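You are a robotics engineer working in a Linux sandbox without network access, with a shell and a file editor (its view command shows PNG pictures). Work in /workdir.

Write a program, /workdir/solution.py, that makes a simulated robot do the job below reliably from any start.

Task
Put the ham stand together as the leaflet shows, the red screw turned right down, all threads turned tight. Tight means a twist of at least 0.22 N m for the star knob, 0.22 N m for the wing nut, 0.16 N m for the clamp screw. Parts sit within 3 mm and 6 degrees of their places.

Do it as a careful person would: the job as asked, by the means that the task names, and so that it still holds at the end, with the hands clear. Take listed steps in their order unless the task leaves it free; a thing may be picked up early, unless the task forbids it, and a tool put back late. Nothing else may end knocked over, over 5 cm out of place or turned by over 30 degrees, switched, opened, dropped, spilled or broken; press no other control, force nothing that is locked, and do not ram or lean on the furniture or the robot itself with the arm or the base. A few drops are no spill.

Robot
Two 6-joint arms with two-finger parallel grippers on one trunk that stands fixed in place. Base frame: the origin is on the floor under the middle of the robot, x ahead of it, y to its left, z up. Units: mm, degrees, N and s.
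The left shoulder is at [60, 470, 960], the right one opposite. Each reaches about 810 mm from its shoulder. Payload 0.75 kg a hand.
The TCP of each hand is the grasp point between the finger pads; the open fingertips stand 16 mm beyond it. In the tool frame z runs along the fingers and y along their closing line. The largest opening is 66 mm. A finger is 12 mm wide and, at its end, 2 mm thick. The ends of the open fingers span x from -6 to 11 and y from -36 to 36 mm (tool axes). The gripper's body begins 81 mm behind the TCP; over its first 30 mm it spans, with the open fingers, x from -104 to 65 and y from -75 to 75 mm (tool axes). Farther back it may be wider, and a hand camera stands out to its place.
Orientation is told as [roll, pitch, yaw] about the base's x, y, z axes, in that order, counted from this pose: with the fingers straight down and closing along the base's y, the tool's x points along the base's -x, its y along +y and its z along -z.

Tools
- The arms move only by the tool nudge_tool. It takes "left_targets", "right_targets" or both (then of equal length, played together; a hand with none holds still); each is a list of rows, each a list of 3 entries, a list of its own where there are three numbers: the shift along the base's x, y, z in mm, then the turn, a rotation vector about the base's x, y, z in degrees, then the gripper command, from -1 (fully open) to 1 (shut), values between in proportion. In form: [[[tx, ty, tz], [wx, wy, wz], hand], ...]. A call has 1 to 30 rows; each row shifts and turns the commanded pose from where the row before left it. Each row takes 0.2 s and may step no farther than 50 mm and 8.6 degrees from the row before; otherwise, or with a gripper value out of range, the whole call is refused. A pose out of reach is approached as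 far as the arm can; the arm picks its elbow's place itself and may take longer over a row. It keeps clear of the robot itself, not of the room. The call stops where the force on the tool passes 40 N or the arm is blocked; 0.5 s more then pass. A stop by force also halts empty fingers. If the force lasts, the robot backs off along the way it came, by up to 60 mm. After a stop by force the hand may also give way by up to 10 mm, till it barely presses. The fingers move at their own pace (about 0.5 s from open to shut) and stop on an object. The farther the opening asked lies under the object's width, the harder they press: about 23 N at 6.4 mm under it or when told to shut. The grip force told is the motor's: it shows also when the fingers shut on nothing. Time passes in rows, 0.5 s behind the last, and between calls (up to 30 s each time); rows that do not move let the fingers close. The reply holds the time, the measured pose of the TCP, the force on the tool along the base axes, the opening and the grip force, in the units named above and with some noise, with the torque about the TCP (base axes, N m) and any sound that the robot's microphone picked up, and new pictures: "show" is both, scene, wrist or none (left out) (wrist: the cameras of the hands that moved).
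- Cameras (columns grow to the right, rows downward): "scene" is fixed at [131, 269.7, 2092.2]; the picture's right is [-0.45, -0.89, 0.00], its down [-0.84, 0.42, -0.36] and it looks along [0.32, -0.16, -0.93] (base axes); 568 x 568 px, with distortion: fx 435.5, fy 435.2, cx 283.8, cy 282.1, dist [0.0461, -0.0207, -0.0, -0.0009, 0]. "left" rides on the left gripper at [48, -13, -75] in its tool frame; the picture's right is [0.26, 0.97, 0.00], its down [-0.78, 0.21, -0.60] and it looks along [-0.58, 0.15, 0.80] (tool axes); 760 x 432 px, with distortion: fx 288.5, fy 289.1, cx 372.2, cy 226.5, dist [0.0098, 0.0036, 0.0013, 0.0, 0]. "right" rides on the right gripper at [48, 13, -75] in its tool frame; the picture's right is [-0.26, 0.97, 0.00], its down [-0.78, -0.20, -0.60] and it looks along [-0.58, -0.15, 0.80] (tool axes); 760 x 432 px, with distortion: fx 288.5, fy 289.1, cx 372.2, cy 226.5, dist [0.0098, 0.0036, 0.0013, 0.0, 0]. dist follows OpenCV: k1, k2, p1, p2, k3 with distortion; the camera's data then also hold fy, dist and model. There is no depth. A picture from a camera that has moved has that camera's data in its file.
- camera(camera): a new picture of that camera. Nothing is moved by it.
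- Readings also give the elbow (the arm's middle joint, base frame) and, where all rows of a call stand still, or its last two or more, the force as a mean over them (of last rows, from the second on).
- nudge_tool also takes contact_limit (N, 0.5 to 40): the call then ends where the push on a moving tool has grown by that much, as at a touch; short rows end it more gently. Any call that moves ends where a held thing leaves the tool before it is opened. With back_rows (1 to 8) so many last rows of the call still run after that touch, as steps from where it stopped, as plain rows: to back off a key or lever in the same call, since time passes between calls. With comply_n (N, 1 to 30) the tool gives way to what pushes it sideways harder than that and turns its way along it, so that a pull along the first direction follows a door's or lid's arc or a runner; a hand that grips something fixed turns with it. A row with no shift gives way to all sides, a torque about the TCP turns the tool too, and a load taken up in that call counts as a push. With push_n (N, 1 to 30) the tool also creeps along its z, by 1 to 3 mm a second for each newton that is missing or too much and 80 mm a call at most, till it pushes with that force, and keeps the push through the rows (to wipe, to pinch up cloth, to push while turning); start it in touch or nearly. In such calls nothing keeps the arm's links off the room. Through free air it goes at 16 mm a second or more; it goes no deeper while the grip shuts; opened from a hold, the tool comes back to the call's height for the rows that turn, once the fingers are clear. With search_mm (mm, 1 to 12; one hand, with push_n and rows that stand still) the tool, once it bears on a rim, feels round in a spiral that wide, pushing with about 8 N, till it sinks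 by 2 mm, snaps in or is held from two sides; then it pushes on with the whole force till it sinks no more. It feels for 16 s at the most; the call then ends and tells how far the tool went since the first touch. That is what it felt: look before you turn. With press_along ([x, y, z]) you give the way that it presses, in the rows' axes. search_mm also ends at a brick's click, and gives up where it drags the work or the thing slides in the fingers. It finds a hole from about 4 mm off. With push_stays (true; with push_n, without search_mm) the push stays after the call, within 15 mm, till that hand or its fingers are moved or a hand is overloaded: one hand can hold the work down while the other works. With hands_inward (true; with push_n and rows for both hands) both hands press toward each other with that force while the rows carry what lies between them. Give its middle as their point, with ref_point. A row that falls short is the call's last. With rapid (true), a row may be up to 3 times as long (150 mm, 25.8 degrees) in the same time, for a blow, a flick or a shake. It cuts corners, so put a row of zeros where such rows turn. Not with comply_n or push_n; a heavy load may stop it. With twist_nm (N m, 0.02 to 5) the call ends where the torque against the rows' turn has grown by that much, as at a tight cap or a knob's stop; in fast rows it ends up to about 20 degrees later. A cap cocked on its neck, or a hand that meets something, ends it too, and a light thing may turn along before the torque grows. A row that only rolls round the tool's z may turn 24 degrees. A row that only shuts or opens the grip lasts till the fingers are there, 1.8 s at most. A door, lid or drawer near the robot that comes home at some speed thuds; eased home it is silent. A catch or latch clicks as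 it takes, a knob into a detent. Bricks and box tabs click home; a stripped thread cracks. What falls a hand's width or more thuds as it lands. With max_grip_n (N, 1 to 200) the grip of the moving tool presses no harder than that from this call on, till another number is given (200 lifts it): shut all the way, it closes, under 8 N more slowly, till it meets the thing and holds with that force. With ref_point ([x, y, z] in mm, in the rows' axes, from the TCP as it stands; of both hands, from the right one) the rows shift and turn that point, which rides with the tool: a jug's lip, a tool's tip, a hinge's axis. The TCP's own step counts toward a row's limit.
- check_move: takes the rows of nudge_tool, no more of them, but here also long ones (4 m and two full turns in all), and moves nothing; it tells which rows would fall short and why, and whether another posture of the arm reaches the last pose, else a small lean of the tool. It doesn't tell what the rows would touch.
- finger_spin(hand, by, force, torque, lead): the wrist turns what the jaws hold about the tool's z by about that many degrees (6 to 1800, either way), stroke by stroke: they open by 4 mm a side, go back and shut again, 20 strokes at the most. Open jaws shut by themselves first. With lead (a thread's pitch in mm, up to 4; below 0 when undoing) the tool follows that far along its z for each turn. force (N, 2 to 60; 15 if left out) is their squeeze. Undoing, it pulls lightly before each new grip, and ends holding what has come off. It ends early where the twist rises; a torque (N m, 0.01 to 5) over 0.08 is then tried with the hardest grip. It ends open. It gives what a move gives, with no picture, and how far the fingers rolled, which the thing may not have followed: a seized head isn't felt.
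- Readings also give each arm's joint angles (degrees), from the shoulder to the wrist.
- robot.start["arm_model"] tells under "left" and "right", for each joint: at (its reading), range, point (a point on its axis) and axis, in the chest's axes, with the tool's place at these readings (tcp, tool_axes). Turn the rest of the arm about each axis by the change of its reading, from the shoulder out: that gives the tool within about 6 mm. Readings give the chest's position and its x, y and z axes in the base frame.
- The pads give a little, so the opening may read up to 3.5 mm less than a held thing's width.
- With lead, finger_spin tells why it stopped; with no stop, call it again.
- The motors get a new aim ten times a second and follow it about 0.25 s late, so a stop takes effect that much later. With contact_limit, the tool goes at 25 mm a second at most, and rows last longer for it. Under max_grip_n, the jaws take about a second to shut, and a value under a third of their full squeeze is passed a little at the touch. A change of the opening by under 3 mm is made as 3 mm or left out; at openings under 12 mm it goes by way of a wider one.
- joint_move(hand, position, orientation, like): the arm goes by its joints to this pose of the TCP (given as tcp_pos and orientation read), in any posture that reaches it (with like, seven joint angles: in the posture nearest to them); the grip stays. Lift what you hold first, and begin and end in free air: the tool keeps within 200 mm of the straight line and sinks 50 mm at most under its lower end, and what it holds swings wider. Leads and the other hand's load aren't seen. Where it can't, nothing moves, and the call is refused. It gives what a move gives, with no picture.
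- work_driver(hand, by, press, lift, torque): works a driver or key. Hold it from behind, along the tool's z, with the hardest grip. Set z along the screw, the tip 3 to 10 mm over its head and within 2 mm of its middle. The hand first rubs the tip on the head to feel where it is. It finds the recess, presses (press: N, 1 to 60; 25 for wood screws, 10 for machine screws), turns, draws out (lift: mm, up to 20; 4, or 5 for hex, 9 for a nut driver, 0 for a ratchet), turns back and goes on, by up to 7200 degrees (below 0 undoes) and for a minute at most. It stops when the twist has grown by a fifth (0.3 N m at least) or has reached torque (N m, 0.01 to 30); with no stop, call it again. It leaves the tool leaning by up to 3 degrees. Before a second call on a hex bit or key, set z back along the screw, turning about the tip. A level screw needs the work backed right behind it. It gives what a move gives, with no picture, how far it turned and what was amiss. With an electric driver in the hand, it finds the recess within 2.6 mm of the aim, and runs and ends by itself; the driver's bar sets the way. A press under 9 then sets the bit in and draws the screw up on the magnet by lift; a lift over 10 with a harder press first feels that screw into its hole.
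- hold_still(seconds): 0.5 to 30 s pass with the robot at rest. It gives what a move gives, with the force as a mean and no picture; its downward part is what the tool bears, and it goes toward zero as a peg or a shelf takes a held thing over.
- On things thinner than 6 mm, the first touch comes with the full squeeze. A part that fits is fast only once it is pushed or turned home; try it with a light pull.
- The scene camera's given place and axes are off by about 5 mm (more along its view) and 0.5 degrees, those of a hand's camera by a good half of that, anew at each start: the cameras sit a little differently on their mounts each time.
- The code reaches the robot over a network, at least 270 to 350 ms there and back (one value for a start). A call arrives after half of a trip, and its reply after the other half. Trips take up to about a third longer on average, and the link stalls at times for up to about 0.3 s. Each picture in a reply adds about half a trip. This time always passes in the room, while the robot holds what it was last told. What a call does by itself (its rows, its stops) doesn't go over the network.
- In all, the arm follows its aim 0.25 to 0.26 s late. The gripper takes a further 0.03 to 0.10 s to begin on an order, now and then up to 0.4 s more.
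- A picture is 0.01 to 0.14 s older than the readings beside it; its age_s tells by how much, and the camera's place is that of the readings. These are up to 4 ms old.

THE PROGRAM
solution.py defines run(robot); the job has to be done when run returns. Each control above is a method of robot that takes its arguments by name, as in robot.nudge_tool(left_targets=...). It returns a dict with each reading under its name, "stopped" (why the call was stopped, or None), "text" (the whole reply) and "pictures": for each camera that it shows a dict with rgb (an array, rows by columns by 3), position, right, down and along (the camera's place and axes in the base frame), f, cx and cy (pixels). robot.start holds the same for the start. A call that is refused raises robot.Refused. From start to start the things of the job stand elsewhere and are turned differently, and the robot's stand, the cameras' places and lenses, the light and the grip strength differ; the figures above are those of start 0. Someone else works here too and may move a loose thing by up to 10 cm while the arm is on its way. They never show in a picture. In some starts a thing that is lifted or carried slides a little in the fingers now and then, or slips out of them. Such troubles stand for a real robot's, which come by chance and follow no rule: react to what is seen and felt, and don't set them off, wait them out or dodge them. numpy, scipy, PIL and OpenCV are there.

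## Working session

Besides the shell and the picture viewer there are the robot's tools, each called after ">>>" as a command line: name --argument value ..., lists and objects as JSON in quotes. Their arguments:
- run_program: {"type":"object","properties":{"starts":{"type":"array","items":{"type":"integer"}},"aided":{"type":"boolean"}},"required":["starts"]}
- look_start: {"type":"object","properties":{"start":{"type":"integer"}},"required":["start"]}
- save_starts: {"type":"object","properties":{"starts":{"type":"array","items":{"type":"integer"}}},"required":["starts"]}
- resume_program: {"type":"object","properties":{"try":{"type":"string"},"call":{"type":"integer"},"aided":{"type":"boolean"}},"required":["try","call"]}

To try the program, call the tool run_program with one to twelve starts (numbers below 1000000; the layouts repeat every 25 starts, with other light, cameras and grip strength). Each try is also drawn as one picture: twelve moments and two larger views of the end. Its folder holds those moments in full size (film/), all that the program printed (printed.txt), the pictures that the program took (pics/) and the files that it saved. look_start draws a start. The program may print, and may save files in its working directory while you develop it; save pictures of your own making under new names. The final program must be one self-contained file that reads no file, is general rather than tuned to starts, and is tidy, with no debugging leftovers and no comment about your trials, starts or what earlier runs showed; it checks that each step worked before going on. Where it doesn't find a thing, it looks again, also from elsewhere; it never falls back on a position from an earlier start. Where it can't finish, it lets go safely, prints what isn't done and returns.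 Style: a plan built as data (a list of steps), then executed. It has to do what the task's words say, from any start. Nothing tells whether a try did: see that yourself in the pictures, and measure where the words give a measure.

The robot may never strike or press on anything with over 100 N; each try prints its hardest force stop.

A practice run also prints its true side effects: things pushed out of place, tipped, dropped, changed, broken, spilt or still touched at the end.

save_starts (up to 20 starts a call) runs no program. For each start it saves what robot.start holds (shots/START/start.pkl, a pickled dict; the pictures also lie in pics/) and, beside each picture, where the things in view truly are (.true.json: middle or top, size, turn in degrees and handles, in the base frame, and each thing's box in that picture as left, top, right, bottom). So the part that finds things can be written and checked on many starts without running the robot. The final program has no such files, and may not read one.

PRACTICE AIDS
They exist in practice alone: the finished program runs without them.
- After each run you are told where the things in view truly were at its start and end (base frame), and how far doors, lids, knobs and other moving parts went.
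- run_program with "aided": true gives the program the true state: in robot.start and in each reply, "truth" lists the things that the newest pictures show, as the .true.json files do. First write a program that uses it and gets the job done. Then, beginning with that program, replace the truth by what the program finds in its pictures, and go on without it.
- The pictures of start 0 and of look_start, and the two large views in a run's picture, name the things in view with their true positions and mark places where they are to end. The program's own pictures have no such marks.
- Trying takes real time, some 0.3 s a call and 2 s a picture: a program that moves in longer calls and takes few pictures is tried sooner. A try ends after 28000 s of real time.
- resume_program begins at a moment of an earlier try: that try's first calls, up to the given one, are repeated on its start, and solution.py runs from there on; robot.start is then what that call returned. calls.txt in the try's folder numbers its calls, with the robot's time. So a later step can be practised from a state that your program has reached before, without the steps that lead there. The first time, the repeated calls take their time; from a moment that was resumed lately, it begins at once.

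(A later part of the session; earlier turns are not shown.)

```bash
cd /workdir && cat src/40_camera.py src/38_net.py; cat dev_run.py cfg.py mk.sh ed.py; cat dev_log.py
```

```text
# ---------------------------------------------------------------------------------------------
# Pictures, and the calibration of an arm from the pictures of its own camera.
# ---------------------------------------------------------------------------------------------
def picture_pose(picture):
    left, _, right = np.linalg.svd(np.c_[picture['right'], picture['down'], picture['along']])
    return pose(picture['position'], left @ right)


class View:
    """A picture from a hand's camera, with the arm's joint angles and the opening of its fingers."""

    def __init__(self, picture, arm, joints, opening):
        self.rgb, self.arm, self.joints, self.opening = picture['rgb'], arm, joints, opening
        self.size = np.array(self.rgb.shape[1::-1])
        self.focus = np.array([picture['f'], picture.get('fy', picture['f'])])
        self.centre = np.array([picture['cx'], picture['cy']])
        self.dist = np.array(picture.get('dist', np.zeros(5)), float)
        self.pose = arm.place(joints) @ arm.mount

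    def local(self, points):
        return (points - self.pose[:3, 3]) @ self.pose[:3, :3]

    def pixels(self, local):
        flat = np.clip(local[..., :2] / np.maximum(local[..., 2:], 1.0), -30, 30)
        k1, k2, p1, p2, k3 = self.dist
        near = np.clip(flat, -1.6, 1.6)
        r = np.minimum(np.sum(flat ** 2, -1, keepdims=True), 2.6)
        bent = flat * (1 + r * (k1 + r * (k2 + r * k3))) + 2 * near * (near @ (p2, p1))[..., None] + r * (p2, p1)
        return bent * self.focus + self.centre

    def project(self, points):
        return self.pixels(self.local(points))

    def flat(self, pixels):
        """Where pixels lie on the plane at depth one."""
        matrix = np.array([[self.focus[0], 0, self.centre[0]], [0, self.focus[1], self.centre[1]], [0, 0, 1]])
        return cv2.undistortPoints(np.array(pixels, float).reshape(-1, 1, 2), matrix, self.dist).reshape(-1, 2)

    def rays(self, pixels):
        flat = self.flat(pixels)
        return unit(np.c_[flat, np.ones(len(flat))] @ self.pose[:3, :3].T)

    @cached_property
    def covered(self):
        return self.blind(1.0)

    @cached_property
    def clear(self):
        """The pixels that lie well away from the fingers and the picture's edge."""
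        return cv2.erode(1 - self.covered, np.ones((5, 5), np.uint8), borderValue=0)

    @cached_property
    def labels(self):
        return segment(self.rgb, self.covered)

    def is_clear(self, pixels):
        column, row = np.moveaxis(np.clip(pixels + 0.5, 0, self.size - 1).astype(int), -1, 0)
        return self.clear[row, column] > 0

    def shows(self, points):
        local = self.local(points)
        return (local[..., 2] > 20) & self.is_clear(self.pixels(local))

    def chance(self, label, pixels):
        """How likely it is that a grid of pixels shows this."""
        return cv2.remap(self.labels[label], np.float32((pixels - 0.5) / 2), None, cv2.INTER_LINEAR) / 255

    def border(self, label, pixels, normals, is_rim, reach):
        """How many pixels along its normal the label's border lies from each pixel, and how much that counts."""
        steps = np.outer(reach, np.linspace(-1.5, 1.5, 31))
        lines = pixels[:, None] + normals[:, None] * steps[..., None]
        inside = np.where(is_rim[:, None], self.chance('hole', lines), self.chance(label, lines)) - 0.5
        before, after = inside[:, :-1], inside[:, 1:]
        places = steps[:, :-1] + 0.1 * reach[:, None] * before / np.maximum(before - after, 1e-6)
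        places[(before <= 0) | (after > 0) | ~self.is_clear(lines[:, 1:])] = np.inf
        offset = places[np.arange(len(places)), abs(places).argmin(1)]
        found = offset < np.inf
        return np.where(found, offset, 2 * reach * np.sign(inside[:, 15])), np.where(found, 1.0, 0.2)

    @cached_property
    def soft(self):
        return cv2.GaussianBlur(np.uint8(np.sqrt(self.rgb * 255.0)), (0, 0), 0.7)

    def edge(self, label, pixels, normals, is_rim, reach):
        """The same for the clearest edge in the picture itself, whatever its label."""
        steps = np.outer(reach, np.linspace(-2, 2, 33))

        def colours(across, along):
            lines = (pixels + along * normals[:, ::-1] * (1, -1))[:, None] + normals[:, None] * (steps + across)[..., None]
            return np.float32(cv2.remap(self.soft, np.float32(lines), None, cv2.INTER_LINEAR))

        contrast = norm(np.mean([colours(0.8, along) - colours(-0.8, along) for along in (-3, -1.5, 0, 1.5, 3)], axis=0), axis=-1)
        peaks = (contrast >= np.roll(contrast, 1, 1)) & (contrast >= np.roll(contrast, -1, 1)) & (abs(steps) < 1.8 * reach[:, None])
        clarity = peaks * contrast ** 2 / (contrast ** 2 + 3 * np.median(contrast, axis=1, keepdims=True) ** 2 + 36)
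        best = np.arange(len(steps)), (clarity * np.exp(-0.5 * (steps / reach[:, None]) ** 2)).argmax(1)
        return steps[best], clarity[best]

    def blind(self, margin):
        """The pixels that the hand's own fingers may cover."""
        mask = np.zeros(self.size[::-1], np.uint8)
        for piece in fingers(self.opening):
            local = apply(inverse(self.arm.mount), piece)
            grown = local[:, None] + margin * box((-1, 1), (-1, 1), (0,))
            cv2.fillConvexPoly(mask, cv2.convexHull(self.pixels(grown.reshape(-1, 3)).round().astype(np.int32)), 1)
        return mask


def feature_tracks(views):
    """Spots that three or more views share: for each sighting its view, its spot and its flat position."""
    sift, found, groups = cv2.SIFT_create(2000, contrastThreshold=0.02), [], {}
    for view in views:
        keys, marks = sift.detectAndCompute(cv2.cvtColor(view.rgb, cv2.COLOR_RGB2GRAY), 1 - view.blind(4.0))
        found.append((view.flat([np.subtract(key.pt, 0.25) for key in keys]), np.sqrt(marks / marks.sum(1)[:, None])))

    def root(item):
        while groups.setdefault(item, item) != item:
            item = groups[item]
        return item

    for i, j in itertools.combinations(range(len(views)), 2):
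        likeness = found[i][1] @ found[j][1].T
        own, other, back = np.arange(len(likeness)), likeness.argmax(1), likeness.argmax(0)
        best = likeness[own, other]
        likeness[own, other] = 0
        sure = (1 - best < 0.64 * (1 - likeness.max(1))) & (back[other] == own)
        if sure.sum() < 20:
            continue
        own, other = own[sure], other[sure]
        _, fits = cv2.findEssentialMat(found[i][0][own], found[j][0][other], np.eye(3), cv2.RANSAC, 0.999, 0.0035)
        if fits is not None and fits.sum() >= 18:
            for a, b in zip(own[fits[:, 0] > 0], other[fits[:, 0] > 0]):
                groups[root((i, a))] = root((j, b))
    tracks = {}
    for item in list(groups):
        tracks.setdefault(root(item), []).append(item)
    tracks = [track for track in tracks.values() if 3 <= len(track) == len({view for view, _ in track})]
    sightings = [(view, spot, found[view][0][key]) for spot, track in enumerate(tracks) for view, key in track]
    return [np.array(column) for column in zip(*sightings)]


def summed(index, values, count):
    total = np.zeros((count,) + values.shape[1:])
    np.add.at(total, index, values)
    return total


def calibrate(arm, views):
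    """Fits the joint offsets and the camera's mount so that the views agree; returns the spots that they share."""
    seen_in, spot, flat = feature_tracks(views)
    count, spots, joints = len(views), spot.max() + 1, np.array([view.joints for view in views])
    spread = np.r_[0.01, [1.5] * 4, 4, [3] * 3, [0.35] * 3, np.tile([0.2] * 3 + [0.04] * 3, count)]
    state = np.zeros(len(spread))

    def cameras(values):
        mount = arm.given_mount @ pose(values[6:9], turn(values[9:12]))
        poses, slack = arm.base @ forward(joints + values[:6]) @ mount, values[12:].reshape(-1, 6)
        poses[:, :3, 3] += slack[:, :3]
        poses[:, :3, :3] = Rotation.from_rotvec(slack[:, 3:], degrees=True).as_matrix() @ poses[:, :3, :3]
        return poses, mount

    for scale in (30, 20, 12, 8, 5, 3, 2, 1.5, 1, 1, 0.7, 0.7, 0.7, 0.7):
        poses = cameras(state)[0]
        origin, axes = poses[seen_in, :3, 3], poses[seen_in, :3, :3]
        if scale > 1:
            ray = unit(np.einsum('nij,nj->ni', axes, np.c_[flat, np.ones(len(flat))]))
            across = np.eye(3) - ray[:, :, None] * ray[:, None]
            firmness = summed(spot, across, spots) + 1e-9 * np.eye(3)
            points = np.linalg.solve(firmness, summed(spot, across @ origin[..., None], spots))[..., 0]
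        offset = points[spot] - origin
        local = np.einsum('nji,nj->ni', axes, offset)
        depth = np.maximum(local[:, 2:], 1)
        sound = (np.linalg.eigvalsh(firmness)[:, 0] > 0.003) & (summed(spot, depth[:, 0] < 30, spots) == 0)
        error = (local[:, :2] / depth - flat) * views[0].focus[0]
        weight = (sound[spot] / (1 + np.sum(error ** 2, 1) / scale ** 2) ** 1.5 / (0.5 * scale) ** 2)[:, None, None]
        by_point = np.concatenate([np.tile(np.eye(2), (len(flat), 1, 1)), (-local[:, :2] / depth)[..., None]], 2)
        by_point = views[0].focus[0] / depth[..., None] * by_point @ np.swapaxes(axes, 1, 2)
        by_camera = np.concatenate([-by_point, np.radians(by_point @ cross_matrix(offset))], 2)
        point_t, camera_t = weight * np.swapaxes(by_point, 1, 2), weight * np.swapaxes(by_camera, 1, 2)
        point_inverse = np.linalg.inv(summed(spot, point_t @ by_point, spots) + 1e-5 * np.eye(3))
        point_pull = summed(spot, point_t @ error[..., None], spots)
        mixed = np.zeros((spots, count, 6, 3))
        mixed[spot, seen_in] = camera_t @ by_point
        mixed = mixed.reshape(spots, -1, 3)
        reduced = mixed @ point_inverse
        normal = block_diag(*summed(seen_in, camera_t @ by_camera, count)) - np.tensordot(reduced, mixed, ((0, 2), (0, 2)))
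        pull = summed(seen_in, camera_t @ error[..., None], count).ravel() - (reduced @ point_pull).sum(0)[:, 0]
        moved = [cameras(state + 0.01 * step)[0] for step in np.eye(12, len(state))]
        chain = np.column_stack([np.c_[(m - poses)[:, :3, 3], turn_vector(m @ np.linalg.inv(poses))].ravel() * 100
                                 for m in moved] + [np.eye(6 * count)])
        step = -np.linalg.solve(chain.T @ normal @ chain + np.diag(spread ** -2), chain.T @ pull + state / spread ** 2)
        state += step
        points -= (point_inverse @ (point_pull + (chain @ step @ mixed)[..., None]))[..., 0]
    poses, arm.mount = cameras(state)
    arm.offsets = state[:6]
    for view, camera in zip(views, poses):
        view.pose = camera
    return points[sound & (summed(spot, norm(error, axis=1) < 1.2, spots) >= 3)]


def level(arm, views, points):
    """Turns and shifts the arm's base so that the counter, on which most of the spots lie, is the plane z = 0."""
    points = points[(abs(points[:, 2]) < 40) & (abs(points[:, 0] - 50) < 200)]
    terms, rng = np.c_[points[:, :2], np.ones(len(points))], np.random.default_rng(0)
    guesses = [np.linalg.lstsq(terms[some], points[some, 2], rcond=None)[0]
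               for some in rng.integers(len(points), size=(400, 3))]
    plane = max(guesses, key=lambda guess: np.sum(abs(terms @ guess - points[:, 2]) < 0.8))
    for scale in (1, 0.7, 0.5, 0.5):
        weight = 1 / (1 + ((terms @ plane - points[:, 2]) / scale) ** 2)
        plane = np.linalg.lstsq(terms * weight[:, None], points[:, 2] * weight, rcond=None)[0]
    rebase(arm, views, pose(rotation=turn(swing(np.r_[-plane[:2], 1], EZ))) @ pose(-plane[2] * EZ))


def rebase(arm, views, motion):
    arm.base = motion @ arm.base
    for view in views:
        view.pose = motion @ view.pose


# ---------------------------------------------------------------------------------------------
# A small U-net tells for each 2 x 2 pixels what they show, and whether it is the mouth of a hole.
# ---------------------------------------------------------------------------------------------
LABELS = ['nothing', *PARTS, 'board', 'post', 'leaflet', 'hole']


@cache
def network():
    """Its layers as (kernel, bias). Each stored filter serves four times, a quarter turn further each time."""
    stream, arrays, layers = io.BytesIO(lzma.decompress(base64.b85decode(''.join(WEIGHTS.split())))), [], []
    while header := stream.read(20):
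        *sizes, scale = np.frombuffer(header, np.float32)
        arrays.append(scale * np.frombuffer(stream.read(int(np.prod(sizes))), np.int8).reshape(np.array(sizes, int)))
    for kernel, bias in zip(arrays[::2], arrays[1::2]):
        if bias.size == len(LABELS):
            layers.append((np.tile(kernel, (4, 1)), bias[0]))
        else:
            turned = [np.rot90(np.roll(kernel, k * kernel.shape[2] // 4 * bool(layers), 2), k) for k in range(4)]
            layers.append((np.concatenate(turned, 3), np.tile(bias[0], 4)))
    return layers


def segment(rgb, masked):
    """For each label a picture of half the size: its chance, from 0 to 255."""
    layers = iter(network())

    def convolve(x, stride=1):
        kernel, bias = next(layers)
        margin, (height, width, _) = (len(kernel) - stride) // 2, x.shape
        wide, total = np.pad(x, ((margin, margin), (margin, margin), (0, 0))), 0
        for i, j in np.ndindex(kernel.shape[:2]):
            total += wide[i:i + height:stride, j:j + width:stride] @ kernel[i, j]
        return total + bias

    def block(x):
        return x + convolve(np.maximum(convolve(x / np.sqrt(np.mean(x * x, 2, keepdims=True) + 0.1)), 0))

    def doubled(x):
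        return cv2.resize(x, None, fx=2, fy=2)

    rows, columns = masked.shape
    colours = np.log((rgb + 12.0) / 100) @ [(0.55, 4, -2.5), (0.55, -4, -2.5), (0.55, 0, 5)]
    x = np.tile(np.float32([0, 0, 0, 1]), (rows + -rows % 32, columns + -columns % 32, 1))
    x[:rows, :columns] = np.dstack([colours * (masked == 0)[..., None], masked])
    x, skips, scores = np.maximum(convolve(x, 2), 0), [], 0
    for _ in range(4):
        skips.append(x)
        x = block(convolve(np.max([x[::2, ::2], x[::2, 1::2], x[1::2, ::2], x[1::2, 1::2]], axis=0)))
    x = block(x)
    for depth in (3, 2, 1, 0):
        x = block(skips[depth] + doubled(convolve(x)))
        if depth < 3:
            scores = convolve(x) + (doubled(scores) if depth < 2 else 0)
    scores = np.moveaxis(scores[:rows // 2, :columns // 2], 2, 0)
    chances = np.concatenate([softmax(scores[:-1], axis=0), expit(scores[-1:])])
    return dict(zip(LABELS, np.ascontiguousarray(chances * 255 + 0.5).astype(np.uint8)))

import glob,traceback,sys,copy,resource
cv2.setNumThreads(1)
START=int(os.getcwd().split('start')[-1].split('_')[0]); SPY=JOB=None; SHOTS=[]; TRUTH={}; CUR=[None]; LEFT=[[]]
WB=np.r_[np.array(json.load(open('/workdir/boards.json'))[str(START%25)])+[2,-5],900]
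LOG=open('log.txt','w')
def log(*a):
    for f in [LOG]+[sys.stdout]*(a[0] in('FAILED','   !')): print('[%d %.0f]'%(SPY.n,SPY.clock),*[('%.2f'%x if isinstance(x,float) else x) for x in a],flush=True,file=f)
def pv(T): return '(%.1f %.1f %.1f|%.0f %.0f %.0f)'%(*T[:3,3],*turn_vector(T))
def terr(p):
    C=[t for t in SPY.truth if KIND.get(t['name'])==p.kind]
    if not C: return ''
    t=min(C,key=lambda t:norm(t['centre']-WB-p.centre)); return 'truth%+.1f%+.1f%+.1f tilt %d/%.0f'%(*(t['centre']-WB-p.centre),t['tilt'],angle(p.pose[:3,2],EZ))
class Spy:
    def __init__(s,robot): s._r=robot; s.start=robot.start; s.Refused=robot.Refused; s.log=[]; s.n=0; s.clock=robot.start.get('clock',0); s.truth=[]; s.limit=1e9
    def __getattr__(s,name):
        def f(**k):
            if s.clock>s.limit and name=='camera': s.limit=1e9; raise GiveUp('DEV time cap')
            r=getattr(s._r,name)(**k); s.n+=1; s.clock=r.get('clock',s.clock)
            if name=='camera': s.truth=r.get('truth',[])
            odd={a:r[a] for a in r if 'reach' in a or 'sound' in a or 'hear' in a}
            if r.get('stopped') and 'twist_nm' not in k or odd: log('   !',r.get('stopped'),odd,sys._getframe(3).f_code.co_name,sys._getframe(4).f_code.co_name)
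            s.log.append((s.n,name,k,{a:b for a,b in r.items() if a not in('pictures','truth')})); return r
        return f
def spy(cls,name):
    def deco(g):
        f=getattr(cls,name); setattr(cls,name,lambda s,*a,**k:g(f,s,*a,**k))
    return deco
@spy(Arm,'look')
def _(f,a,*w):
    v=LASTVIEW[0]=f(a,*w); fr=sys._getframe(2); tag='<'.join(x.name for x in traceback.extract_stack()[::-1] if x.name not in('_','<lambda>'))[:70]; v.no=len(SHOTS)
    cv2.imwrite('v%03d.jpg'%v.no,v.rgb[...,::-1],[cv2.IMWRITE_JPEG_QUALITY,96]); h=JOB.held
    SHOTS.append(dict(no=v.no,n=SPY.n,tag=tag,step=CUR[0],side=a.side,joints=v.joints,opening=v.opening,pose=v.pose,mount=a.mount,pic=dict(f=v.focus[0],fy=v.focus[1],cx=v.centre[0],cy=v.centre[1],dist=v.dist),truth=SPY.truth,
        parts=[(p.kind,p.pose,p.seated,id(p)) for p in JOB.parts],held=h and (id(h.part),h.hold,dict(h.pinch.__dict__)),board=JOB.board,scenery=JOB.scenery,fits=[]))
    return v
@spy(Bench,'spot')
def _(f,s,kinds,views):
    for v in views: SHOTS[v.no].update(pose=v.pose,mount=v.arm.mount)
    n=len(s.parts); f(s,kinds,views); SPY.truth=[t for v in views for t in SHOTS[v.no]['truth']]
    bad=[(p.kind,p.centre.round(),terr(p)) for p in s.parts[n:] if min([norm(t['centre']-WB-p.centre) for t in SPY.truth if KIND.get(t['name'])==p.kind]+[99])>4 or len(kinds)==1]
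    log('spot',len(views),'views; odd',bad if SPY.truth else [(p.kind,p.centre.round()) for p in s.parts[n:] if len(kinds)==1],'missing',[k for k in KIT if s.missing(k)])
LASTFIT=[None]
_judge=judge
def judge(*a,**k): r=_judge(*a,**k); LASTFIT[0]=r[0]; return r
def lf(): return '%.2f/%.2f'%(LASTFIT[0].share,LASTFIT[0].overlap) if LASTFIT[0] else ''
@spy(Bench,'locate')
def _(f,s,p,views):
    old=p.pose; ok=False
    try: f(s,p,views); ok=True
    finally:
        if views: SHOTS[views[-1].no]['fits'].append((p.kind,p.pose,ok)); log('  locate v%d'%views[-1].no,ok,'moved %.1f'%displacement(p.kind,old,p.pose),lf(),terr(p))
@spy(Job,'confirm')
def _(f,s,step):
    p=step.part; r=f(s,step); log('  confirm v%d'%(len(SHOTS)-1),r,lf(),pv(inverse(s.seat(step))@LASTFIT[0].pose),terr(p)); return r
@spy(Job,'approach')
def _(f,s,p,*a):
    k=f(s,p,*a); log('  pick',k.arm.side,'at',p.centre.round(),'cost %.1f'%k.cost,'pinch',[i for i,x in enumerate(PINCHES[p.kind]) if x is k.grasp.pinch][0],'tilt %.0f'%angle(k.tool[:3,2],-EZ),'hold',pv(k.grasp.hold)); return k
@spy(Held,'check')
def _(f,h,*a):
    old=h.hold; n=len(SHOTS)
    try: return f(h,*a)
    finally:
        n=len(SHOTS)-1; SHOTS[n]['fits'].append((h.part.kind,h.part.pose,'held')); d=inverse(h.hold)@old
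        log('  hold v%d'%n,'open %.1f/%.1f'%(h.arm.opening,h.pinch.width),'shift(tool)',(apply(inverse(h.hold),h.part.shape.middle)-apply(inverse(old),h.part.shape.middle)).round(1),turn_vector(d).round(0),lf(),terr(h.part))
LASTVIEW=[None]
@spy(Job,'fit_seat')
def _(f,s,*a): b=s.arms[0].base; f(s,*a); log('  board',s.board[:3,3].round(1),'REBASED '+pv(s.arms[0].base@inverse(b)) if b is not s.arms[0].base else '','yaw %.2f'%turn_vector(s.board)[2],*([pv(s.host(a[0]).part.pose)] if s.host(a[0]) else []))
@spy(Held,'touch_down')
def _(f,s,d): log('  put down',pv(d.pose),'fall',d.fall,'cost %.1f'%d.cost); f(s,d)
@spy(Held,'enter')
def _(f,s,step,seat,*a):
    n=SPY.n; r=f(s,step,seat,*a); log('  enter',r,'calls',SPY.n-n,'tilt %.0f'%angle(s.arm.tool[:3,2],-EZ),'off',pv(inverse(shifted(seat,step.depth*EZ))@s.pose),'F',s.arm.force); return r
@spy(Job,'let_go')
def _(f,s,*a,**k): log('  let go at',pv(s.held.pose),'F',s.held.arm.force); return f(s,*a,**k)
@spy(Thread,'tighten')
def _(f,s): checkpoint([CUR[0]]+LEFT[0]); f(s)
@spy(Thread,'plan')
def _(f,s): f(s); log('  turning',s.arm.side,'tilt',angle(s.holds[::4,:3,2],-EZ).round(),'slant',(90-angle(s.holds[::4,:3,1],EZ)).round(),'elbow',s.arm.solve(s.tools)[::4,2].round(),'span',SWING*(len(s.holds)-1),'h %.1f to %.1f'%(s.height,s.lowest))
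@spy(Thread,'resists')
def _(f,s,path):
    T=s.arm.tool; slow=s.arm.width==0; r=f(s,path); x=SPY.log[-1][3]; a=s.arm; M=a.torque@-a.tool[:3,2]; p=lambda T:(apply(T,(PAD_MIDDLE,0,FINGERTIP-GRIPS[s.part.kind][1]))-s.seat[:3,3]-(s.height+GRIPS[s.part.kind][0])*EZ).round(1)
    if r or slow or M>.17 or x['stopped'] or abs(p(T)).max()>3 or abs(p(a.tool)).max()>4: log('  stroke','slow' if slow else '',s.at,'to %.0f'%s.turned,r,'open',a.opening,'M %.2f'%M,'F',a.force,p(T),p(a.tool),(x['stopped'] or '')[0:7],(x['stopped'] or '')[22:40])
    return r
@spy(Thread,'work')
def _(f,s):
    g=s.close_in
    def c():
        r=g()
        if not r: log('  blocked',s.at,(s.arm.tool-s.tools[s.at])[:3,3].round(1))
        return r
    s.close_in=c
    try: return f(s)
    finally: del s.close_in
@spy(Held,'lower')
def _(f,s,d):
    n=len(SPY.log); r=f(s,d); log('  lower',r,'fall',d.fall,'z',' '.join('%.0f'%(l[3][s.arm.side+'_tcp_pos'][2]-900) for l in SPY.log[n:] if l[1]=='nudge_tool')); return r
@spy(Thread,'watch')
def _(f,s):
    h,y=s.height,s.yaw; f(s); p=s.part; SHOTS[-1]['fits'].append((p.kind,p.pose,'thread')); log('  thread v%d'%SHOTS[-1]['no'],'z %.1f->%.1f'%(h,s.height),'yaw %.0f->%.0f'%(wrap(y),wrap(s.yaw)),lf(),terr(p))
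_print=print
def print(*a,**k):
    if 'file' in k: return _print(*a,**k)
    log('   !',*a)
def save():
    pickle.dump(dict(shots=SHOTS,log=SPY.log,WB=WB),open('rec.pkl','wb'))
def checkpoint(left):
    JOB.arms[0].send([],wait=True); st=dict(JOB.__dict__); st['arms']=[{k:v for k,v in a.__dict__.items() if k!='robot'} for a in JOB.arms]; st['busy']=JOB.busy and JOB.busy.side; st['parts']=[dict(p.__dict__) for p in JOB.parts]; st['steps']=[JOB.parts.index(q.part) if q.part in JOB.parts else None for q in PLAN]; st.pop('held',0); st['looked_after']=[]; st.pop('robot',0)
    pickle.dump((st,left,SPY.n),open('ck_%.1f.pkl'%SPY.clock,'wb')); save(); log('CHECKPOINT next',left[:1],'cpu %.0f mem %d'%(time.process_time(),resource.getrusage(0).ru_maxrss/1000))
def run(robot):
    global SPY,JOB
    SPY=Spy(robot); JOB=job=Job(SPY) if not SPY.clock else Job.__new__(Job); left=list(STEPS(START))
    try:
        if SPY.clock>0:
            ck=min(glob.glob('/workdir/runs/*_start%d*/ck_*.pkl'%START),key=lambda f:(round(abs(float(f.split('ck_')[1][:-4])-SPY.clock),1),-os.path.getmtime(f))); st,old,SPY.n=pickle.load(open(ck,'rb')); log('resume',ck)
            job.arms=[Arm.__new__(Arm) for _ in 'lr']
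            for a,d in zip(job.arms,st.pop('arms')): a.__dict__.update(d); a.robot=SPY
            job.__dict__.update(st); job.busy=next((a for a in job.arms if a.side==st['busy']),None); job.parts=[Part(**d) for d in st['parts']]; [setattr(q,'part',job.parts[i]) for q,i in zip(PLAN,st['steps']) if i is not None]; left=[k for k in left if old and k>=old[0]]
        else: job.survey(); checkpoint(left)
        while left:
            CUR[0]=k=left.pop(0); LEFT[0]=left; step=PLAN[int(k)]; log('STEP',k,step.name); SPY.limit=SPY.clock+CAP
            try: job.do(step)
            except Exception as e:
                log('FAILED',repr(e),'' if isinstance(e,(Trouble,GiveUp)) else traceback.format_exc(),[x.name for x in traceback.extract_tb(e.__traceback__) if x.name not in('_','<lambda>')])
                job.stand_down()
                if not GO_ON: break
            checkpoint(left)
        job.park()
    finally: save()
GO_ON=True; CAP=700
def STEPS(s): return range(7) if s%2==0 else range(7,18)
cd /workdir && python build.py 'src/*.py' dev_log.py dev_run.py "$@" cfg.py >/dev/null && python -c "import ast;ast.parse(open('solution.py').read())" && echo built
def sub(f,a,b):
    f='/workdir/src/'+f+'.py' if '.' not in f else f; s=open(f).read(); assert s.count(a)==1,(f,s.count(a),a); open(f,'w').write(s.replace(a,b))
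def between(f,a,b,new):
    f='/workdir/src/'+f+'.py' if '.' not in f else f; s=open(f).read(); assert s.count(a)==1,(f,s.count(a),a); i=s.index(a); j=s.index(b,i) if b else len(s); open(f,'w').write(s[:i]+new+s[j:])

import pickle,time,json,os
np.set_printoptions(suppress=True,linewidth=200,precision=2)
class Spy:
    """records what the robot is told and answers"""
    def __init__(s,robot): s._r=robot; s.start=robot.start; s.Refused=robot.Refused; s.log=[]; s.last=robot.start; s.n=0
    def __getattr__(s,name):
        def f(**k):
            r=getattr(s._r,name)(**k); s.last=r; s.n+=1
            odd=[a for a in r if 'reach' in a]
            if r.get('stopped') or odd: print('   !',s.n,r.get('stopped'),odd)
            s.log.append((name,k,{a:b for a,b in r.items() if a not in('pictures','text')})); return r
        return f
def layout_of(start):
    """board centre in the base frame, from the aided truth"""
    for s in range(25):
        T=json.load(open(f'/workdir/shots/{s}/pics/000_scene.true.json'))['things']
        if sum(any(norm(np.subtract(t['centre'],u['centre']))<3 for u in start['truth']) for t in T)>9: return s,np.r_[np.array(json.load(open('/workdir/boards.json'))[str(s)])+[2,-2],900]
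KIND={'column foot ring':'ring','turned column':'column','spacer sleeve':'sleeve','steady pin':'pin','notched yoke':'yoke','clamp bar':'bar','cradle foot':'foot','ham cradle':'cradle','drip dish':'dish','star knob':'knob','wing nut':'nut','clamp screw':'screw'}
```

```bash
cd /workdir && for s in 22 10 18 20 13 21 3 17; do echo "== $s: $(grep CHECKPOINT runs/023_start$s/log.txt | tail -1) pics $(ls runs/023_start$s/v*.jpg | wc -l) t0 $(stat -c %y runs/023_start$s/v000.jpg | cut -c12-19) t1 $(stat -c %y runs/023_start$s/log.txt | cut -c12-19)"; done; grep -E "STEP|CHECKPOINT" runs/023_start3/log.txt | cut -c1-80; tail -30 runs/023_start18/log.txt | cut -c1-220; nproc; free -m
```

```text
== 22: [1241 2855] CHECKPOINT next [] cpu 156 mem 405 pics 329 t0 19:22:31 t1 20:26:27
== 10: [1165 2610] CHECKPOINT next [] cpu 138 mem 419 pics 261 t0 19:22:57 t1 20:27:24
== 18: [471 1140] CHECKPOINT next [5] cpu 107 mem 374 pics 241 t0 19:23:01 t1 20:10:46
== 20: [1198 2826] CHECKPOINT next [] cpu 189 mem 405 pics 384 t0 19:22:37 t1 20:33:39
== 13: [1070 2490] CHECKPOINT next [] cpu 127 mem 388 pics 220 t0 19:23:07 t1 20:47:36
== 21: [911 2074] CHECKPOINT next [] cpu 114 mem 375 pics 185 t0 19:22:30 t1 20:31:03
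== 3: [905 2028] CHECKPOINT next [] cpu 110 mem 347 pics 176 t0 19:23:05 t1 20:30:54
== 17: [867 2016] CHECKPOINT next [] cpu 116 mem 361 pics 178 t0 19:22:28 t1 20:31:47
[86 221] CHECKPOINT next [7] cpu 40 mem 331
[86 221] STEP 7 far foot ring
[163 378] CHECKPOINT next [8] cpu 51 mem 331
[163 378] STEP 8 near foot ring
[219 473] CHECKPOINT next [9] cpu 56 mem 331
[219 473] STEP 9 far column
[275 583] CHECKPOINT next [10] cpu 61 mem 331
[275 583] STEP 10 near column
[331 686] CHECKPOINT next [11] cpu 66 mem 331
[331 686] STEP 11 yoke on the columns
[379 768] CHECKPOINT next [12] cpu 72 mem 331
[379 768] STEP 12 far spacer sleeve
[433 865] CHECKPOINT next [13] cpu 81 mem 331
[433 865] STEP 13 near spacer sleeve
[480 951] CHECKPOINT next [14] cpu 86 mem 331
[480 951] STEP 14 clamp bar
[521 1022] CHECKPOINT next [15] cpu 89 mem 331
[521 1022] STEP 15 far star knob
[550 1093] CHECKPOINT next [15] cpu 92 mem 331
[626 1328] CHECKPOINT next [16] cpu 95 mem 331
[626 1328] STEP 16 near star knob
[665 1393] CHECKPOINT next [16] cpu 98 mem 331
[721 1596] CHECKPOINT next [17] cpu 100 mem 331
[721 1596] STEP 17 red clamp screw
[796 1734] CHECKPOINT next [17] cpu 106 mem 346
[905 2028] CHECKPOINT next [] cpu 110 mem 347
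[588 1341]   lower False fall 0.00 z 82 80 80 78
[591 1344]   hold v149 open 10.8/12.0 shift(tool) [ 4.7 -1.2 -4.8] [ 7.  6. -5.] 0.42/0.40 truth+7.2+5.9+3.7 tilt 5/14
[593 1347]   hold v150 open 10.8/12.0 shift(tool) [-6.7  2.1 -1.2] [ -7. -25.   2.] 0.78/0.62 truth+4.9-0.1+1.4 tilt 17/24
[595 1353]   hold v151 open 10.8/12.0 shift(tool) [0.4 0.1 0.2] [-0. -0.  0.] 0.76/0.03 truth+4.8-0.7-1.2 tilt 9/1
[595 1353]   put down (-75.0 -390.0 8.0|0 0 0) fall 0.00 cost 7.3
[597 1357]   let go at (-73.4 -389.9 8.6|0 -1 0) F [-0.9 -2.3  9.6]
[602 1364]   locate v152 False moved 0.0 0.20/0.00 truth+33.0-8.0-24.0 tilt 90/0
[602 1364]    ! far steady pin: the part is not where it was
[610 1382] spot 4 views; odd [] missing ['pin']
[660 1498] spot 12 views; odd [] missing ['pin']
[698 1581] spot 12 views; odd [] missing ['pin']
[735 1662] spot 12 views; odd [] missing ['pin']
[789 1797] spot 12 views; odd [] missing ['pin']
[789 1797]    ! far steady pin: there is no place to look at the part from
[789 1797]    ! far steady pin: there is no place to look at the part from
[789 1797]    ! far steady pin: there is no place to look at the part from
[789 1797]    ! far steady pin: there is no place to look at the part from
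[789 1797]    ! far steady pin: there is no place to look at the part from
[789 1797]    ! far steady pin: there is no place to look at the part from
[789 1797]    ! far steady pin: there is no place to look at the part from
[789 1797]    ! far steady pin: there is no place to look at the part from
[789 1797]    ! far steady pin: there is no place to look at the part from
[789 1797]    ! far steady pin: there is no place to look at the part from
[789 1797]    ! far steady pin: there is no place to look at the part from
[789 1797]    ! far steady pin: there is no place to look at the part from
[789 1797]    ! far steady pin: there is no place to look at the part from
[789 1797]    ! far steady pin: there is no place to look at the part from
[789 1797]    ! far steady pin: there is no place to look at the part from
[789 1797]    ! far steady pin: there is no place to look at the part from
[789 1797] FAILED GiveUp('too many tries')  ['run', 'do']
2
               total        used        free      shared  buff/cache   available
Mem:            3984         436        3459          13         385        3548
Swap:              0           0           0
```

```bash
cd /workdir && cat lab3.py v5.py; cat label.py | head -60; wc -l keep.txt; ls data | wc -l; ls data | sed 's/_[0-9]*\..*//' | sort | uniq -c | awk '{printf "%s:%s ",$2,$1}'
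```

```text
# usage: lab3.py RUN...  labels the views of dev runs (rec.pkl) into data/ ; poses kept in runs/RUN/lab.pkl
from label import *
import dev,collections
cv2.setNumThreads(1)
View.border=grad_border
def load(run,R,n):
    v=shot(run,R,n); h=v.shot['held']
    if h and v.opening>h[2]['width']-5: v.opening=max(v.opening,h[2]['width']-.5)
    return v
def pivot(v,T): return inverse(v.pose)@T
def rows_fit(rows,centre,spread,reach,gone=np.zeros(6)):
    slope=np.c_[rows[:,3:6],np.radians(np.cross(rows[:,:3]-centre,rows[:,3:6]))]; off,trust,length,blur=rows[:,6:].T; prior=np.diag(np.array(spread,float)**-2); step=np.zeros(6)
    for tol in (1,.5,.3):
        w=trust*length/10/blur**2/(1+((off-slope@step)/np.maximum(tol*reach,1.2*blur))**2); step=np.linalg.solve(slope.T@(slope*w[:,None])+prior,slope.T@(w*off)-prior@gone)
    return step
def support(kind,T,views,bl):
    r=misfits({kind:PARTS[kind]},T,views,.8,bl)
    return float((r[:,7]/(1+(r[:,6]/(1.5*r[:,9]))**4))@(r[:,8]/r[:,9])/((r[:,8]/r[:,9]).sum()+1e-9))
def label_run(run):
    run,_,cut=run.partition(':'); R=rec(run); S=R['shots'][:int(cut or 9999)]; WB=R['WB']; N=len(S); first=next(s['no'] for s in S if not s['tag'].startswith('find_board'))
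    known=next(s for s in S if s['parts'] and s['step'] is not None); ep=collections.defaultdict(list); seg=collections.Counter(); was={}; keys=[]
    V=cache(lambda n:load(run,R,n)); V=__import__('functools').lru_cache(40)(lambda n:load(run,R,n))
    for s in S[first:]:
        parts=s['parts'] if s['step'] is not None else known['parts']; hid=s['held'] and s['held'][0]; tool=s['pose']@inverse(s['mount']); bel=[]
        for k,T,seated,i in parts:
            if i==hid: T=tool@inverse(s['held'][1])
            for f in s['fits']:
                if f[0]==k and f[2] and norm(f[1][:3,3]-T[:3,3])<40 and (f[2]!='held' or i==hid): T=f[1]
            turning=seated and s['step'] is not None and k==PLAN[int(s['step'])].kind and any(f[2]=='thread' for f in s['fits']) and norm(T[:2,3]-PLAN[int(s['step'])].seat[:2,3])<15
            state=(i==hid,turning and s['no'])
            if was.get(i,state)!=state and not (was[i][1] and not turning): seg[i]+=1
            was[i]=state; bel.append((k,T,i,i==hid))
        tr=[t for t in s['truth'] if t['name'] in KIND]; used=set()
        for t in tr:
            k=KIND[t['name']]; c=np.array(t['centre'])-WB; C=[b for b in bel if b[0]==k and b[2] not in used]
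            b=min(C,key=lambda b:norm(apply(b[1],PARTS[k].middle)-c),default=None)
            if b and norm(apply(b[1],PARTS[k].middle)-c)>30: b=None
            if b: used.add(b[2])
            if b and b[3]: key=('h',k,b[2],seg[b[2]])
            else:
                sig=np.r_[c,t['yaw']*(PARTS[k].symmetry>0 or t['tilt']%180>0),t['tilt']]; key=next((q for q in keys if q[1]==k and abs(wrap(np.array(q[2])-sig)).max()<1.1),None)
                if not key: key=('t',k,tuple(sig)); keys.append(key)
            ep[key].append((s['no'],t,b and b[1]))
        for k,T,i,h in bel:
            if i not in used and sum(KIND[t['name']]==k for t in tr)<KIT[k]: ep[('h' if h else 'b',k,i,seg[i])].append((s['no'],None,T))
    for key,E in list(ep.items()):      # split holds that slid
        if key[0]=='h' and all(t for n,t,T in E):
            c=[apply(inverse(S[n]['pose']),t['centre']-WB) for n,t,T in E]; cut=[0]
            for j in range(1,len(E)):
                if norm(c[j]-np.mean(c[cut[-1]:j],0))>2.6: cut.append(j)
            if len(cut)>1:
                del ep[key]
                for a,b in zip(cut,cut[1:]+[len(E)]): ep[key+(a,)]=E[a:b]
    stand=[(BOARD,np.eye(4)),(POSTS,np.eye(4)),(FURNITURE,np.eye(4))]; items=collections.defaultdict(list); rough=collections.defaultdict(list)
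    for key,E in ep.items():
        for n,t,T in E:
            if T is not None: rough[n].append((key,PARTS[key[1]],T))
    for key,E in ep.items():
        k=key[1]; sh=PARTS[k]; n,t,B=E[-1]; model={k:sh}; loose=t is None
        if key[0]=='h':
            views=[copy_view(V(n)) for n,t,T in E][:8]; cands=[]
            for v in views: v.pose=np.eye(4)
            for n,t,T in E[:8]:
                if t: X=min((nearest_twin(k,X,T) for X in truth_poses(t,WB)),key=lambda X:norm(turn_vector(inverse(X)@T)),default=T); cands.append(inverse(S[n]['pose'])@X)
                else: cands.append(inverse(S[n]['pose'])@T)
            cands=[nearest_twin(k,X,cands[0]) for X in cands]; M=cands[0]
            for j,X in enumerate(cands[1:]): M=blend(M,X,1/(j+2))
            cands=[M,inverse(S[E[0][0]]['pose'])@E[0][2]]; bl=[]; spread=(.5,.5,.7,.7,.7,.7)
        else:
            c=apply(B,sh.middle) if loose else t['centre']-WB; ns=sorted((n for n,_,_ in E),key=lambda n:norm(S[n]['pose'][:3,3]-c)); views=[]
            for m in ns:
                loc=apply(inverse(S[m]['pose']),c)
                if loc[2]>20 and abs(loc[0])<1.3*loc[2] and -.8*loc[2]<loc[1]<.7*loc[2] and V(m).shows(apply(B if B is not None else pose(c-sh.middle),sh.corners)).mean()>.3: views.append(V(m))
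                if len(views)>=7: break
            cands=[B] if loose else truth_poses(t,WB)+([shifted(B,c-apply(B,sh.middle))] if B is not None and t['tilt']%180 and abs(angle(B[:3,2],EZ)-t['tilt'])<4 else [])
            if loose and sh.symmetry and B[2,2]>.95: cands=[B@spun(EZ,a) for a in range(0,360//sh.symmetry,15)]
            bl=stand+[(s2,T) for q,s2,T in rough[ns[0]] if q!=key and q[0]!='h' and norm(T[:3,3]-c)<120]; spread=(.6,.6,.6,.8,.8,.8)
        if loose: spread=(1.5,1.5,1.5,3,3,5)
        fits=[refine(model,X,views,spread,(2.5,1.5,1,.8) if loose else (1.5,1,.8),bl) for X in cands]
        sc=[support(k,f.pose,views,bl)+.04*(j==0 and key[0]=='h') for j,f in enumerate(fits)]; j=int(np.argmax(sc)); T=fits[j].pose
        if os.environ.get('VERB') and (sc[j]<.45 or loose) and views: print(run,key[0],k,E[0][0],E[-1][0],'loose'*loose,'%.2f'%sc[j],flush=True)
        for n,t,_ in E: items[n].append(dict(kind=k,pose=S[n]['pose']@T if key[0]=='h' else T,held=key[0]=='h',loose=loose,score=sc[j]))
    L0=known['scenery'][0]; TL=fit_rigid(LEAFLET_STAND,L0); out={}
    TL=refine({'leaflet':LEAFLET},TL,[V(n) for n in range(first,first+24,2)],(3,3,.3,.05,.05,1),(5,3,2,1.5)).pose
    board=np.eye(4)
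    for n in range(first,N):
        if 'sweep' in S[n]['tag'] and (n%8 if S[n]['step'] is not None else n%2): continue
        v=copy_view(V(n)); it=items[n]; eye=v.pose[:3,3]; allb=[(PARTS[i['kind']],i['pose']) for i in it]
        near=[i for i in it if norm(i['pose'][:3,3]-eye)<330 and v.shows(apply(i['pose'],PARTS[i['kind']].corners)).any()]
        def others(i): return stand+[(PARTS[o['kind']],o['pose']) for o in near if o is not i]
        if S[n]['step'] is not None:
            P0=v.pose; tot=np.zeros(6)
            for reach in (1.8,1):
                rows=np.vstack([misfits({i['kind']:PARTS[i['kind']]},i['pose'],[v],reach,others(i)) for i in near if not i['held']]+[misfits(STAND,board,[v],reach,[(PARTS[o['kind']],o['pose']) for o in near])])
                rows[:,8]*=np.minimum(1,(120/norm(rows[:,:3]-eye,axis=1))**2); st=rows_fit(rows,eye,(.5,.5,.5,.15,.15,.15),reach,tot); tot+=st; v.pose=inverse(shifted(about(eye,st[3:]),st[:3]))@v.pose
            for i in it:
                if i['held']: i['pose']=v.pose@inverse(P0)@i['pose']
        un=[(Shape([LEAFLET_STAND]),TL)]
        for i in near:
            sh=PARTS[i['kind']]
            if not i['held'] and norm(i['pose'][:3,3]-eye)<220: i['pose']=refine({i['kind']:sh},i['pose'],[v],(.25,.25,.25,.3,.3,.3),(1,),others(i)).pose
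            if i['loose'] and (i['score']<.33 or support(i['kind'],i['pose'],[v],others(i))<.22) or i['kind']=='nut' and i['held'] and i['score']<(.45 if i['loose'] else .25): i['bad']=True; un.append((Shape([box(*zip(sh.middle-sh.radius-3,sh.middle+sh.radius+3))] if sh.radius<30 else [box(*zip(sh.low-8,sh.high+8))]),i['pose']))
        lost=any(sum(i['kind']==k for i in it)<KIT[k] for k in KIT)
        L=render(v,[(i['kind'],PARTS[i['kind']],i['pose']) for i in it]+[('leaflet',LEAFLET,TL)],un,((-150,-660),(280,-50)) if lost else None); out[n]=dict(pose=v.pose,items=it,opening=v.opening)
        busy=S[n]['step'] is not None and PLAN[int(S[n]['step'])].kind
        if not (busy=='nut' and int(run[:3])==14 and n%3): save(f'{run}_{n:03d}',v,L)
    pickle.dump(out,open(f'runs/{run}/lab.pkl','wb'))
def copy_view(v):
    import copy; v.covered; v.clear; return copy.copy(v)
def fit_rigid(A,B):
    a,b=A.mean(0),B.mean(0); U,_,W=np.linalg.svd((B-b).T@(A-a)); Rm=U@np.diag([1,1,np.linalg.det(U@W)])@W; return pose(b-Rm@a,Rm)
if __name__=='__main__':
    for run in sys.argv[1:]: t0=time.time(); label_run(run.split('/')[-1]); print(run,int(time.time()-t0),flush=True)
# v5.py KIND RUN.. : sheet of labelled views in which KIND is close
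from label import *
ims=[]; kind=sys.argv[1]; k=float(os.environ.get('Z',1)); D=float(os.environ.get('D',135)); every=int(os.environ.get('EV',1)); cnt=0
for r in sys.argv[2:]:
    run='%03d_start%s'%(int(r.split('.')[0]),r.split('.')[1]); LB=pickle.load(open(f'runs/{run}/lab.pkl','rb')); R=rec(run)
    for n in LB:
        f=f'data/{run}_{n:03d}.jpg'
        if not os.path.exists(f): continue
        I=[i for i in LB[n]['items'] if i['kind']==kind]
        if not I: continue
        i=min(I,key=lambda i:norm(apply(i['pose'],PARTS[kind].middle)-LB[n]['pose'][:3,3]))
        if norm(apply(i['pose'],PARTS[kind].middle)-LB[n]['pose'][:3,3])>D: continue
        cnt+=1
        if cnt%every: continue
        im=cv2.imread(f); L=cv2.imread(f[:-3]+'png',0); e=cv2.morphologyEx(L,cv2.MORPH_GRADIENT,np.ones((2,2),np.uint8))>0; v=shot(run,R,n); v.pose=LB[n]['pose']; c=v.project(apply(i['pose'],PARTS[kind].middle))
        C=cv2.dilate(np.where(L<64,L&15,0).astype(np.uint8),np.ones((2,2),np.uint8)); im=np.clip(im*1.3,0,255).astype(np.uint8); im[(L&64)>0]//=2; im[e]=im[e]//2+np.where(C[e][:,None]==KINDS.index(kind),(0,255,0),(255,0,0))//2
        im=cv2.warpAffine(im,np.array([[k,0,80-c[0]*k],[0,k,80-c[1]*k]]),(160,160),flags=cv2.INTER_CUBIC); cv2.putText(im,'%s %d %.2f'%(r[3:],n,i['score']),(3,12),0,.4,(255,255,0)); ims.append(im)
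print(len(ims)); sheet(ims[:80],10)
from dev import *
KINDS=['']+list(PARTS)+['board','post','leaflet']
FENCE=Shape(FITTINGS[-4:]); BLOCK=[(Shape([p]),np.eye(4)) for p in WORKPLACE+FITTINGS[:-4]]; VAGUE=[(Shape([p]),np.eye(4)) for p in CLUTTER[3:]]
def cast(v,R,sh,T):
    """depth image of a shape, in its bounding window"""
    d=np.full(R.shape[:2],np.inf,'f'); back=inverse(T); eye=apply(back,v.pose[:3,3])
    for piece,pl in zip(sh.pieces,sh.planes):
        loc=v.local(apply(T,piece))
        if loc[:,2].max()<5: continue
        x0,y0,x1,y1=0,0,*v.size
        if loc[:,2].min()>5: u=v.pixels(loc); m=3+np.ptp(u,axis=0).max()*.02; x0,y0=np.clip(u.min(0)-m,0,v.size).astype(int); x1,y1=np.clip(u.max(0)+m,0,v.size).astype(int)
        if x1<=x0 or y1<=y0: continue
        r=(R[y0:y1,x0:x1].reshape(-1,3)@back[:3,:3].T.astype('f')).T; en=np.zeros(r.shape[1],'f'); lv=np.full(r.shape[1],np.inf,'f')
        for p in pl.astype('f'):
            s=p[:3]@r; h=np.float32(p[:3]@eye+p[3])
            with np.errstate(all='ignore'): t=-h/s
            if h>0: en=np.maximum(en,np.where(s<0,t,np.inf))
            else: lv=np.minimum(lv,np.where(s>0,t,np.inf))
        np.minimum(d[y0:y1,x0:x1],np.where(en<lv,en,np.inf).reshape(y1-y0,x1-x0),out=d[y0:y1,x0:x1])
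    return d
def render(v,things,unsure=(),lost=None):
    """label image: class | 16*hole ; 64 = ignore ; 128 = finger.  things: (kind, shape, pose)"""
    gy,gx=np.mgrid[:v.size[1],:v.size[0]]; R=v.rays(np.c_[gx.ravel(),gy.ravel()]).reshape(gx.shape+(3,)).astype('f')
    depth=np.full(gx.shape,np.inf,'f'); L=np.zeros(gx.shape,np.uint8); eye=v.pose[:3,3]
    for sh,T in BLOCK: depth=np.minimum(depth,cast(v,R,sh,T)+1.5)
    for k,sh,T in list(things)+[('board',BOARD,np.eye(4)),('board',FENCE,np.eye(4)),('post',POSTS,np.eye(4))]:
        d=cast(v,R,sh,T); m=d<depth
        if not m.any(): continue
        depth[m]=d[m]; L[m]=KINDS.index(k); back=inverse(T); e=apply(back,eye)
        if sh.mouths:
            ii=np.nonzero(m); X=e+(R[ii]@back[:3,:3].T)*d[ii][:,None]
            for rim,f in sh.mouths:
                if (e-rim.mean(0))@f<=0: continue
                c=np.nonzero((abs(X[:,2]-rim[0,2])<.05)&(X[:,:2]>rim.min(0)[:2]).all(1)&(X[:,:2]<rim.max(0)[:2]).all(1))[0]
                if len(rim)>4: c=c[norm(X[c,:2]-rim.mean(0)[:2],axis=1)<np.ptp(rim[:,0])/2]
                L[ii[0][c],ii[1][c]]|=16
    for sh,T in VAGUE: L[(cast(v,R,sh,T)<depth-12)&(L>0)&(L!=15)]|=64
    for sh,T in unsure: L[(cast(v,R,sh,T)<depth+1)&(L!=15)]|=64
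    if lost is not None:
        G=eye+R*((15-eye[2])/np.minimum(R[...,2:],-1e-6)); L[(L==0)&(G[...,:2]>lost[0]).all(-1)&(G[...,:2]<lost[1]).all(-1)]|=64
    L[v.covered>0]=128
    return L
COL=np.array([(0,0,0),(0,255,255),(255,128,0),(128,255,128),(255,255,0),(0,128,255),(255,0,255),(255,0,0),(0,255,0),(255,255,255),(128,0,255),(0,128,128),(255,128,128),(128,96,0),(128,200,255),(90,90,60)],np.uint8)
def show(rgb,L):
    c=COL[L&15].copy(); c[(L&16)>0]//=3; c[(L&64)>0]=(70,0,0); c[L==128]=(0,0,90); return cv2.addWeighted(rgb,.5,c,.6,0)
def save(name,v,L):
    os.makedirs('/workdir/data',exist_ok=True); cv2.imwrite(f'/workdir/data/{name}.jpg',v.rgb,[cv2.IMWRITE_JPEG_QUALITY,96]); cv2.imwrite(f'/workdir/data/{name}.png',L)
if __name__=='__main__':
    ims=[]
    for run in RUNS[int(sys.argv[1])::2]:
        D,arms,V=loadal(run); P=pickle.load(open(f'runs/{run}/parts1.pkl','rb')); TL=pickle.load(open(f'runs/{run}/leaf2.pkl','rb'))
        n={k:sum(p['kind']==k for p in P) for k in PARTS}; moved={'36':'knob','38':'yoke'}.get(run[-2:])
        th=[(p['kind'],PARTS[p['kind']],p['pose']) for p in P]+[('leaflet',LEAFLET,TL)]
        un=[(Shape([LEAFLET_STAND]),TL)]+[(Shape([box(*zip(sh.low-3,sh.high+3))]),T) for k,sh,T in th if k==moved]
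        for i,v in enumerate(V):
            if not v.arm: continue
            L=render(v,th,un,((-150,-660),(280,-50)) if n['screw']<1 or n['nut']<2 else None); save(f'{run}_{i:03d}',v,L)
            if i%9==5 and len(ims)<12: ims.append(show(v.rgb,L))
    if sys.argv[1]=='0': sheet(ims,3,.66)
4119 keep.txt
8238
010_start26:104 010_start38:94 011_start25:104 011_start27:104 011_start28:104 011_start29:104 011_start30:104 011_start31:104 011_start32:100 011_start33:98 011_start34:100 011_start35:104 011_start36:96 011_start37:104 012_start39:104 012_start40:104 012_start41:98 012_start42:102 012_start43:104 012_start44:100 012_start45:104 012_start46:100 012_start47:96 012_start48:102 012_start49:104 014_start0:304 014_start1:360 014_start2:322 014_start3:392 014_start4:314 014_start5:390 015_start0:216 015_start2:126 015_start4:230 015_start6:244 016_start10:166 016_start11:414 016_start12:586 016_start13:440 016_start8:320 016_start9:872 
```

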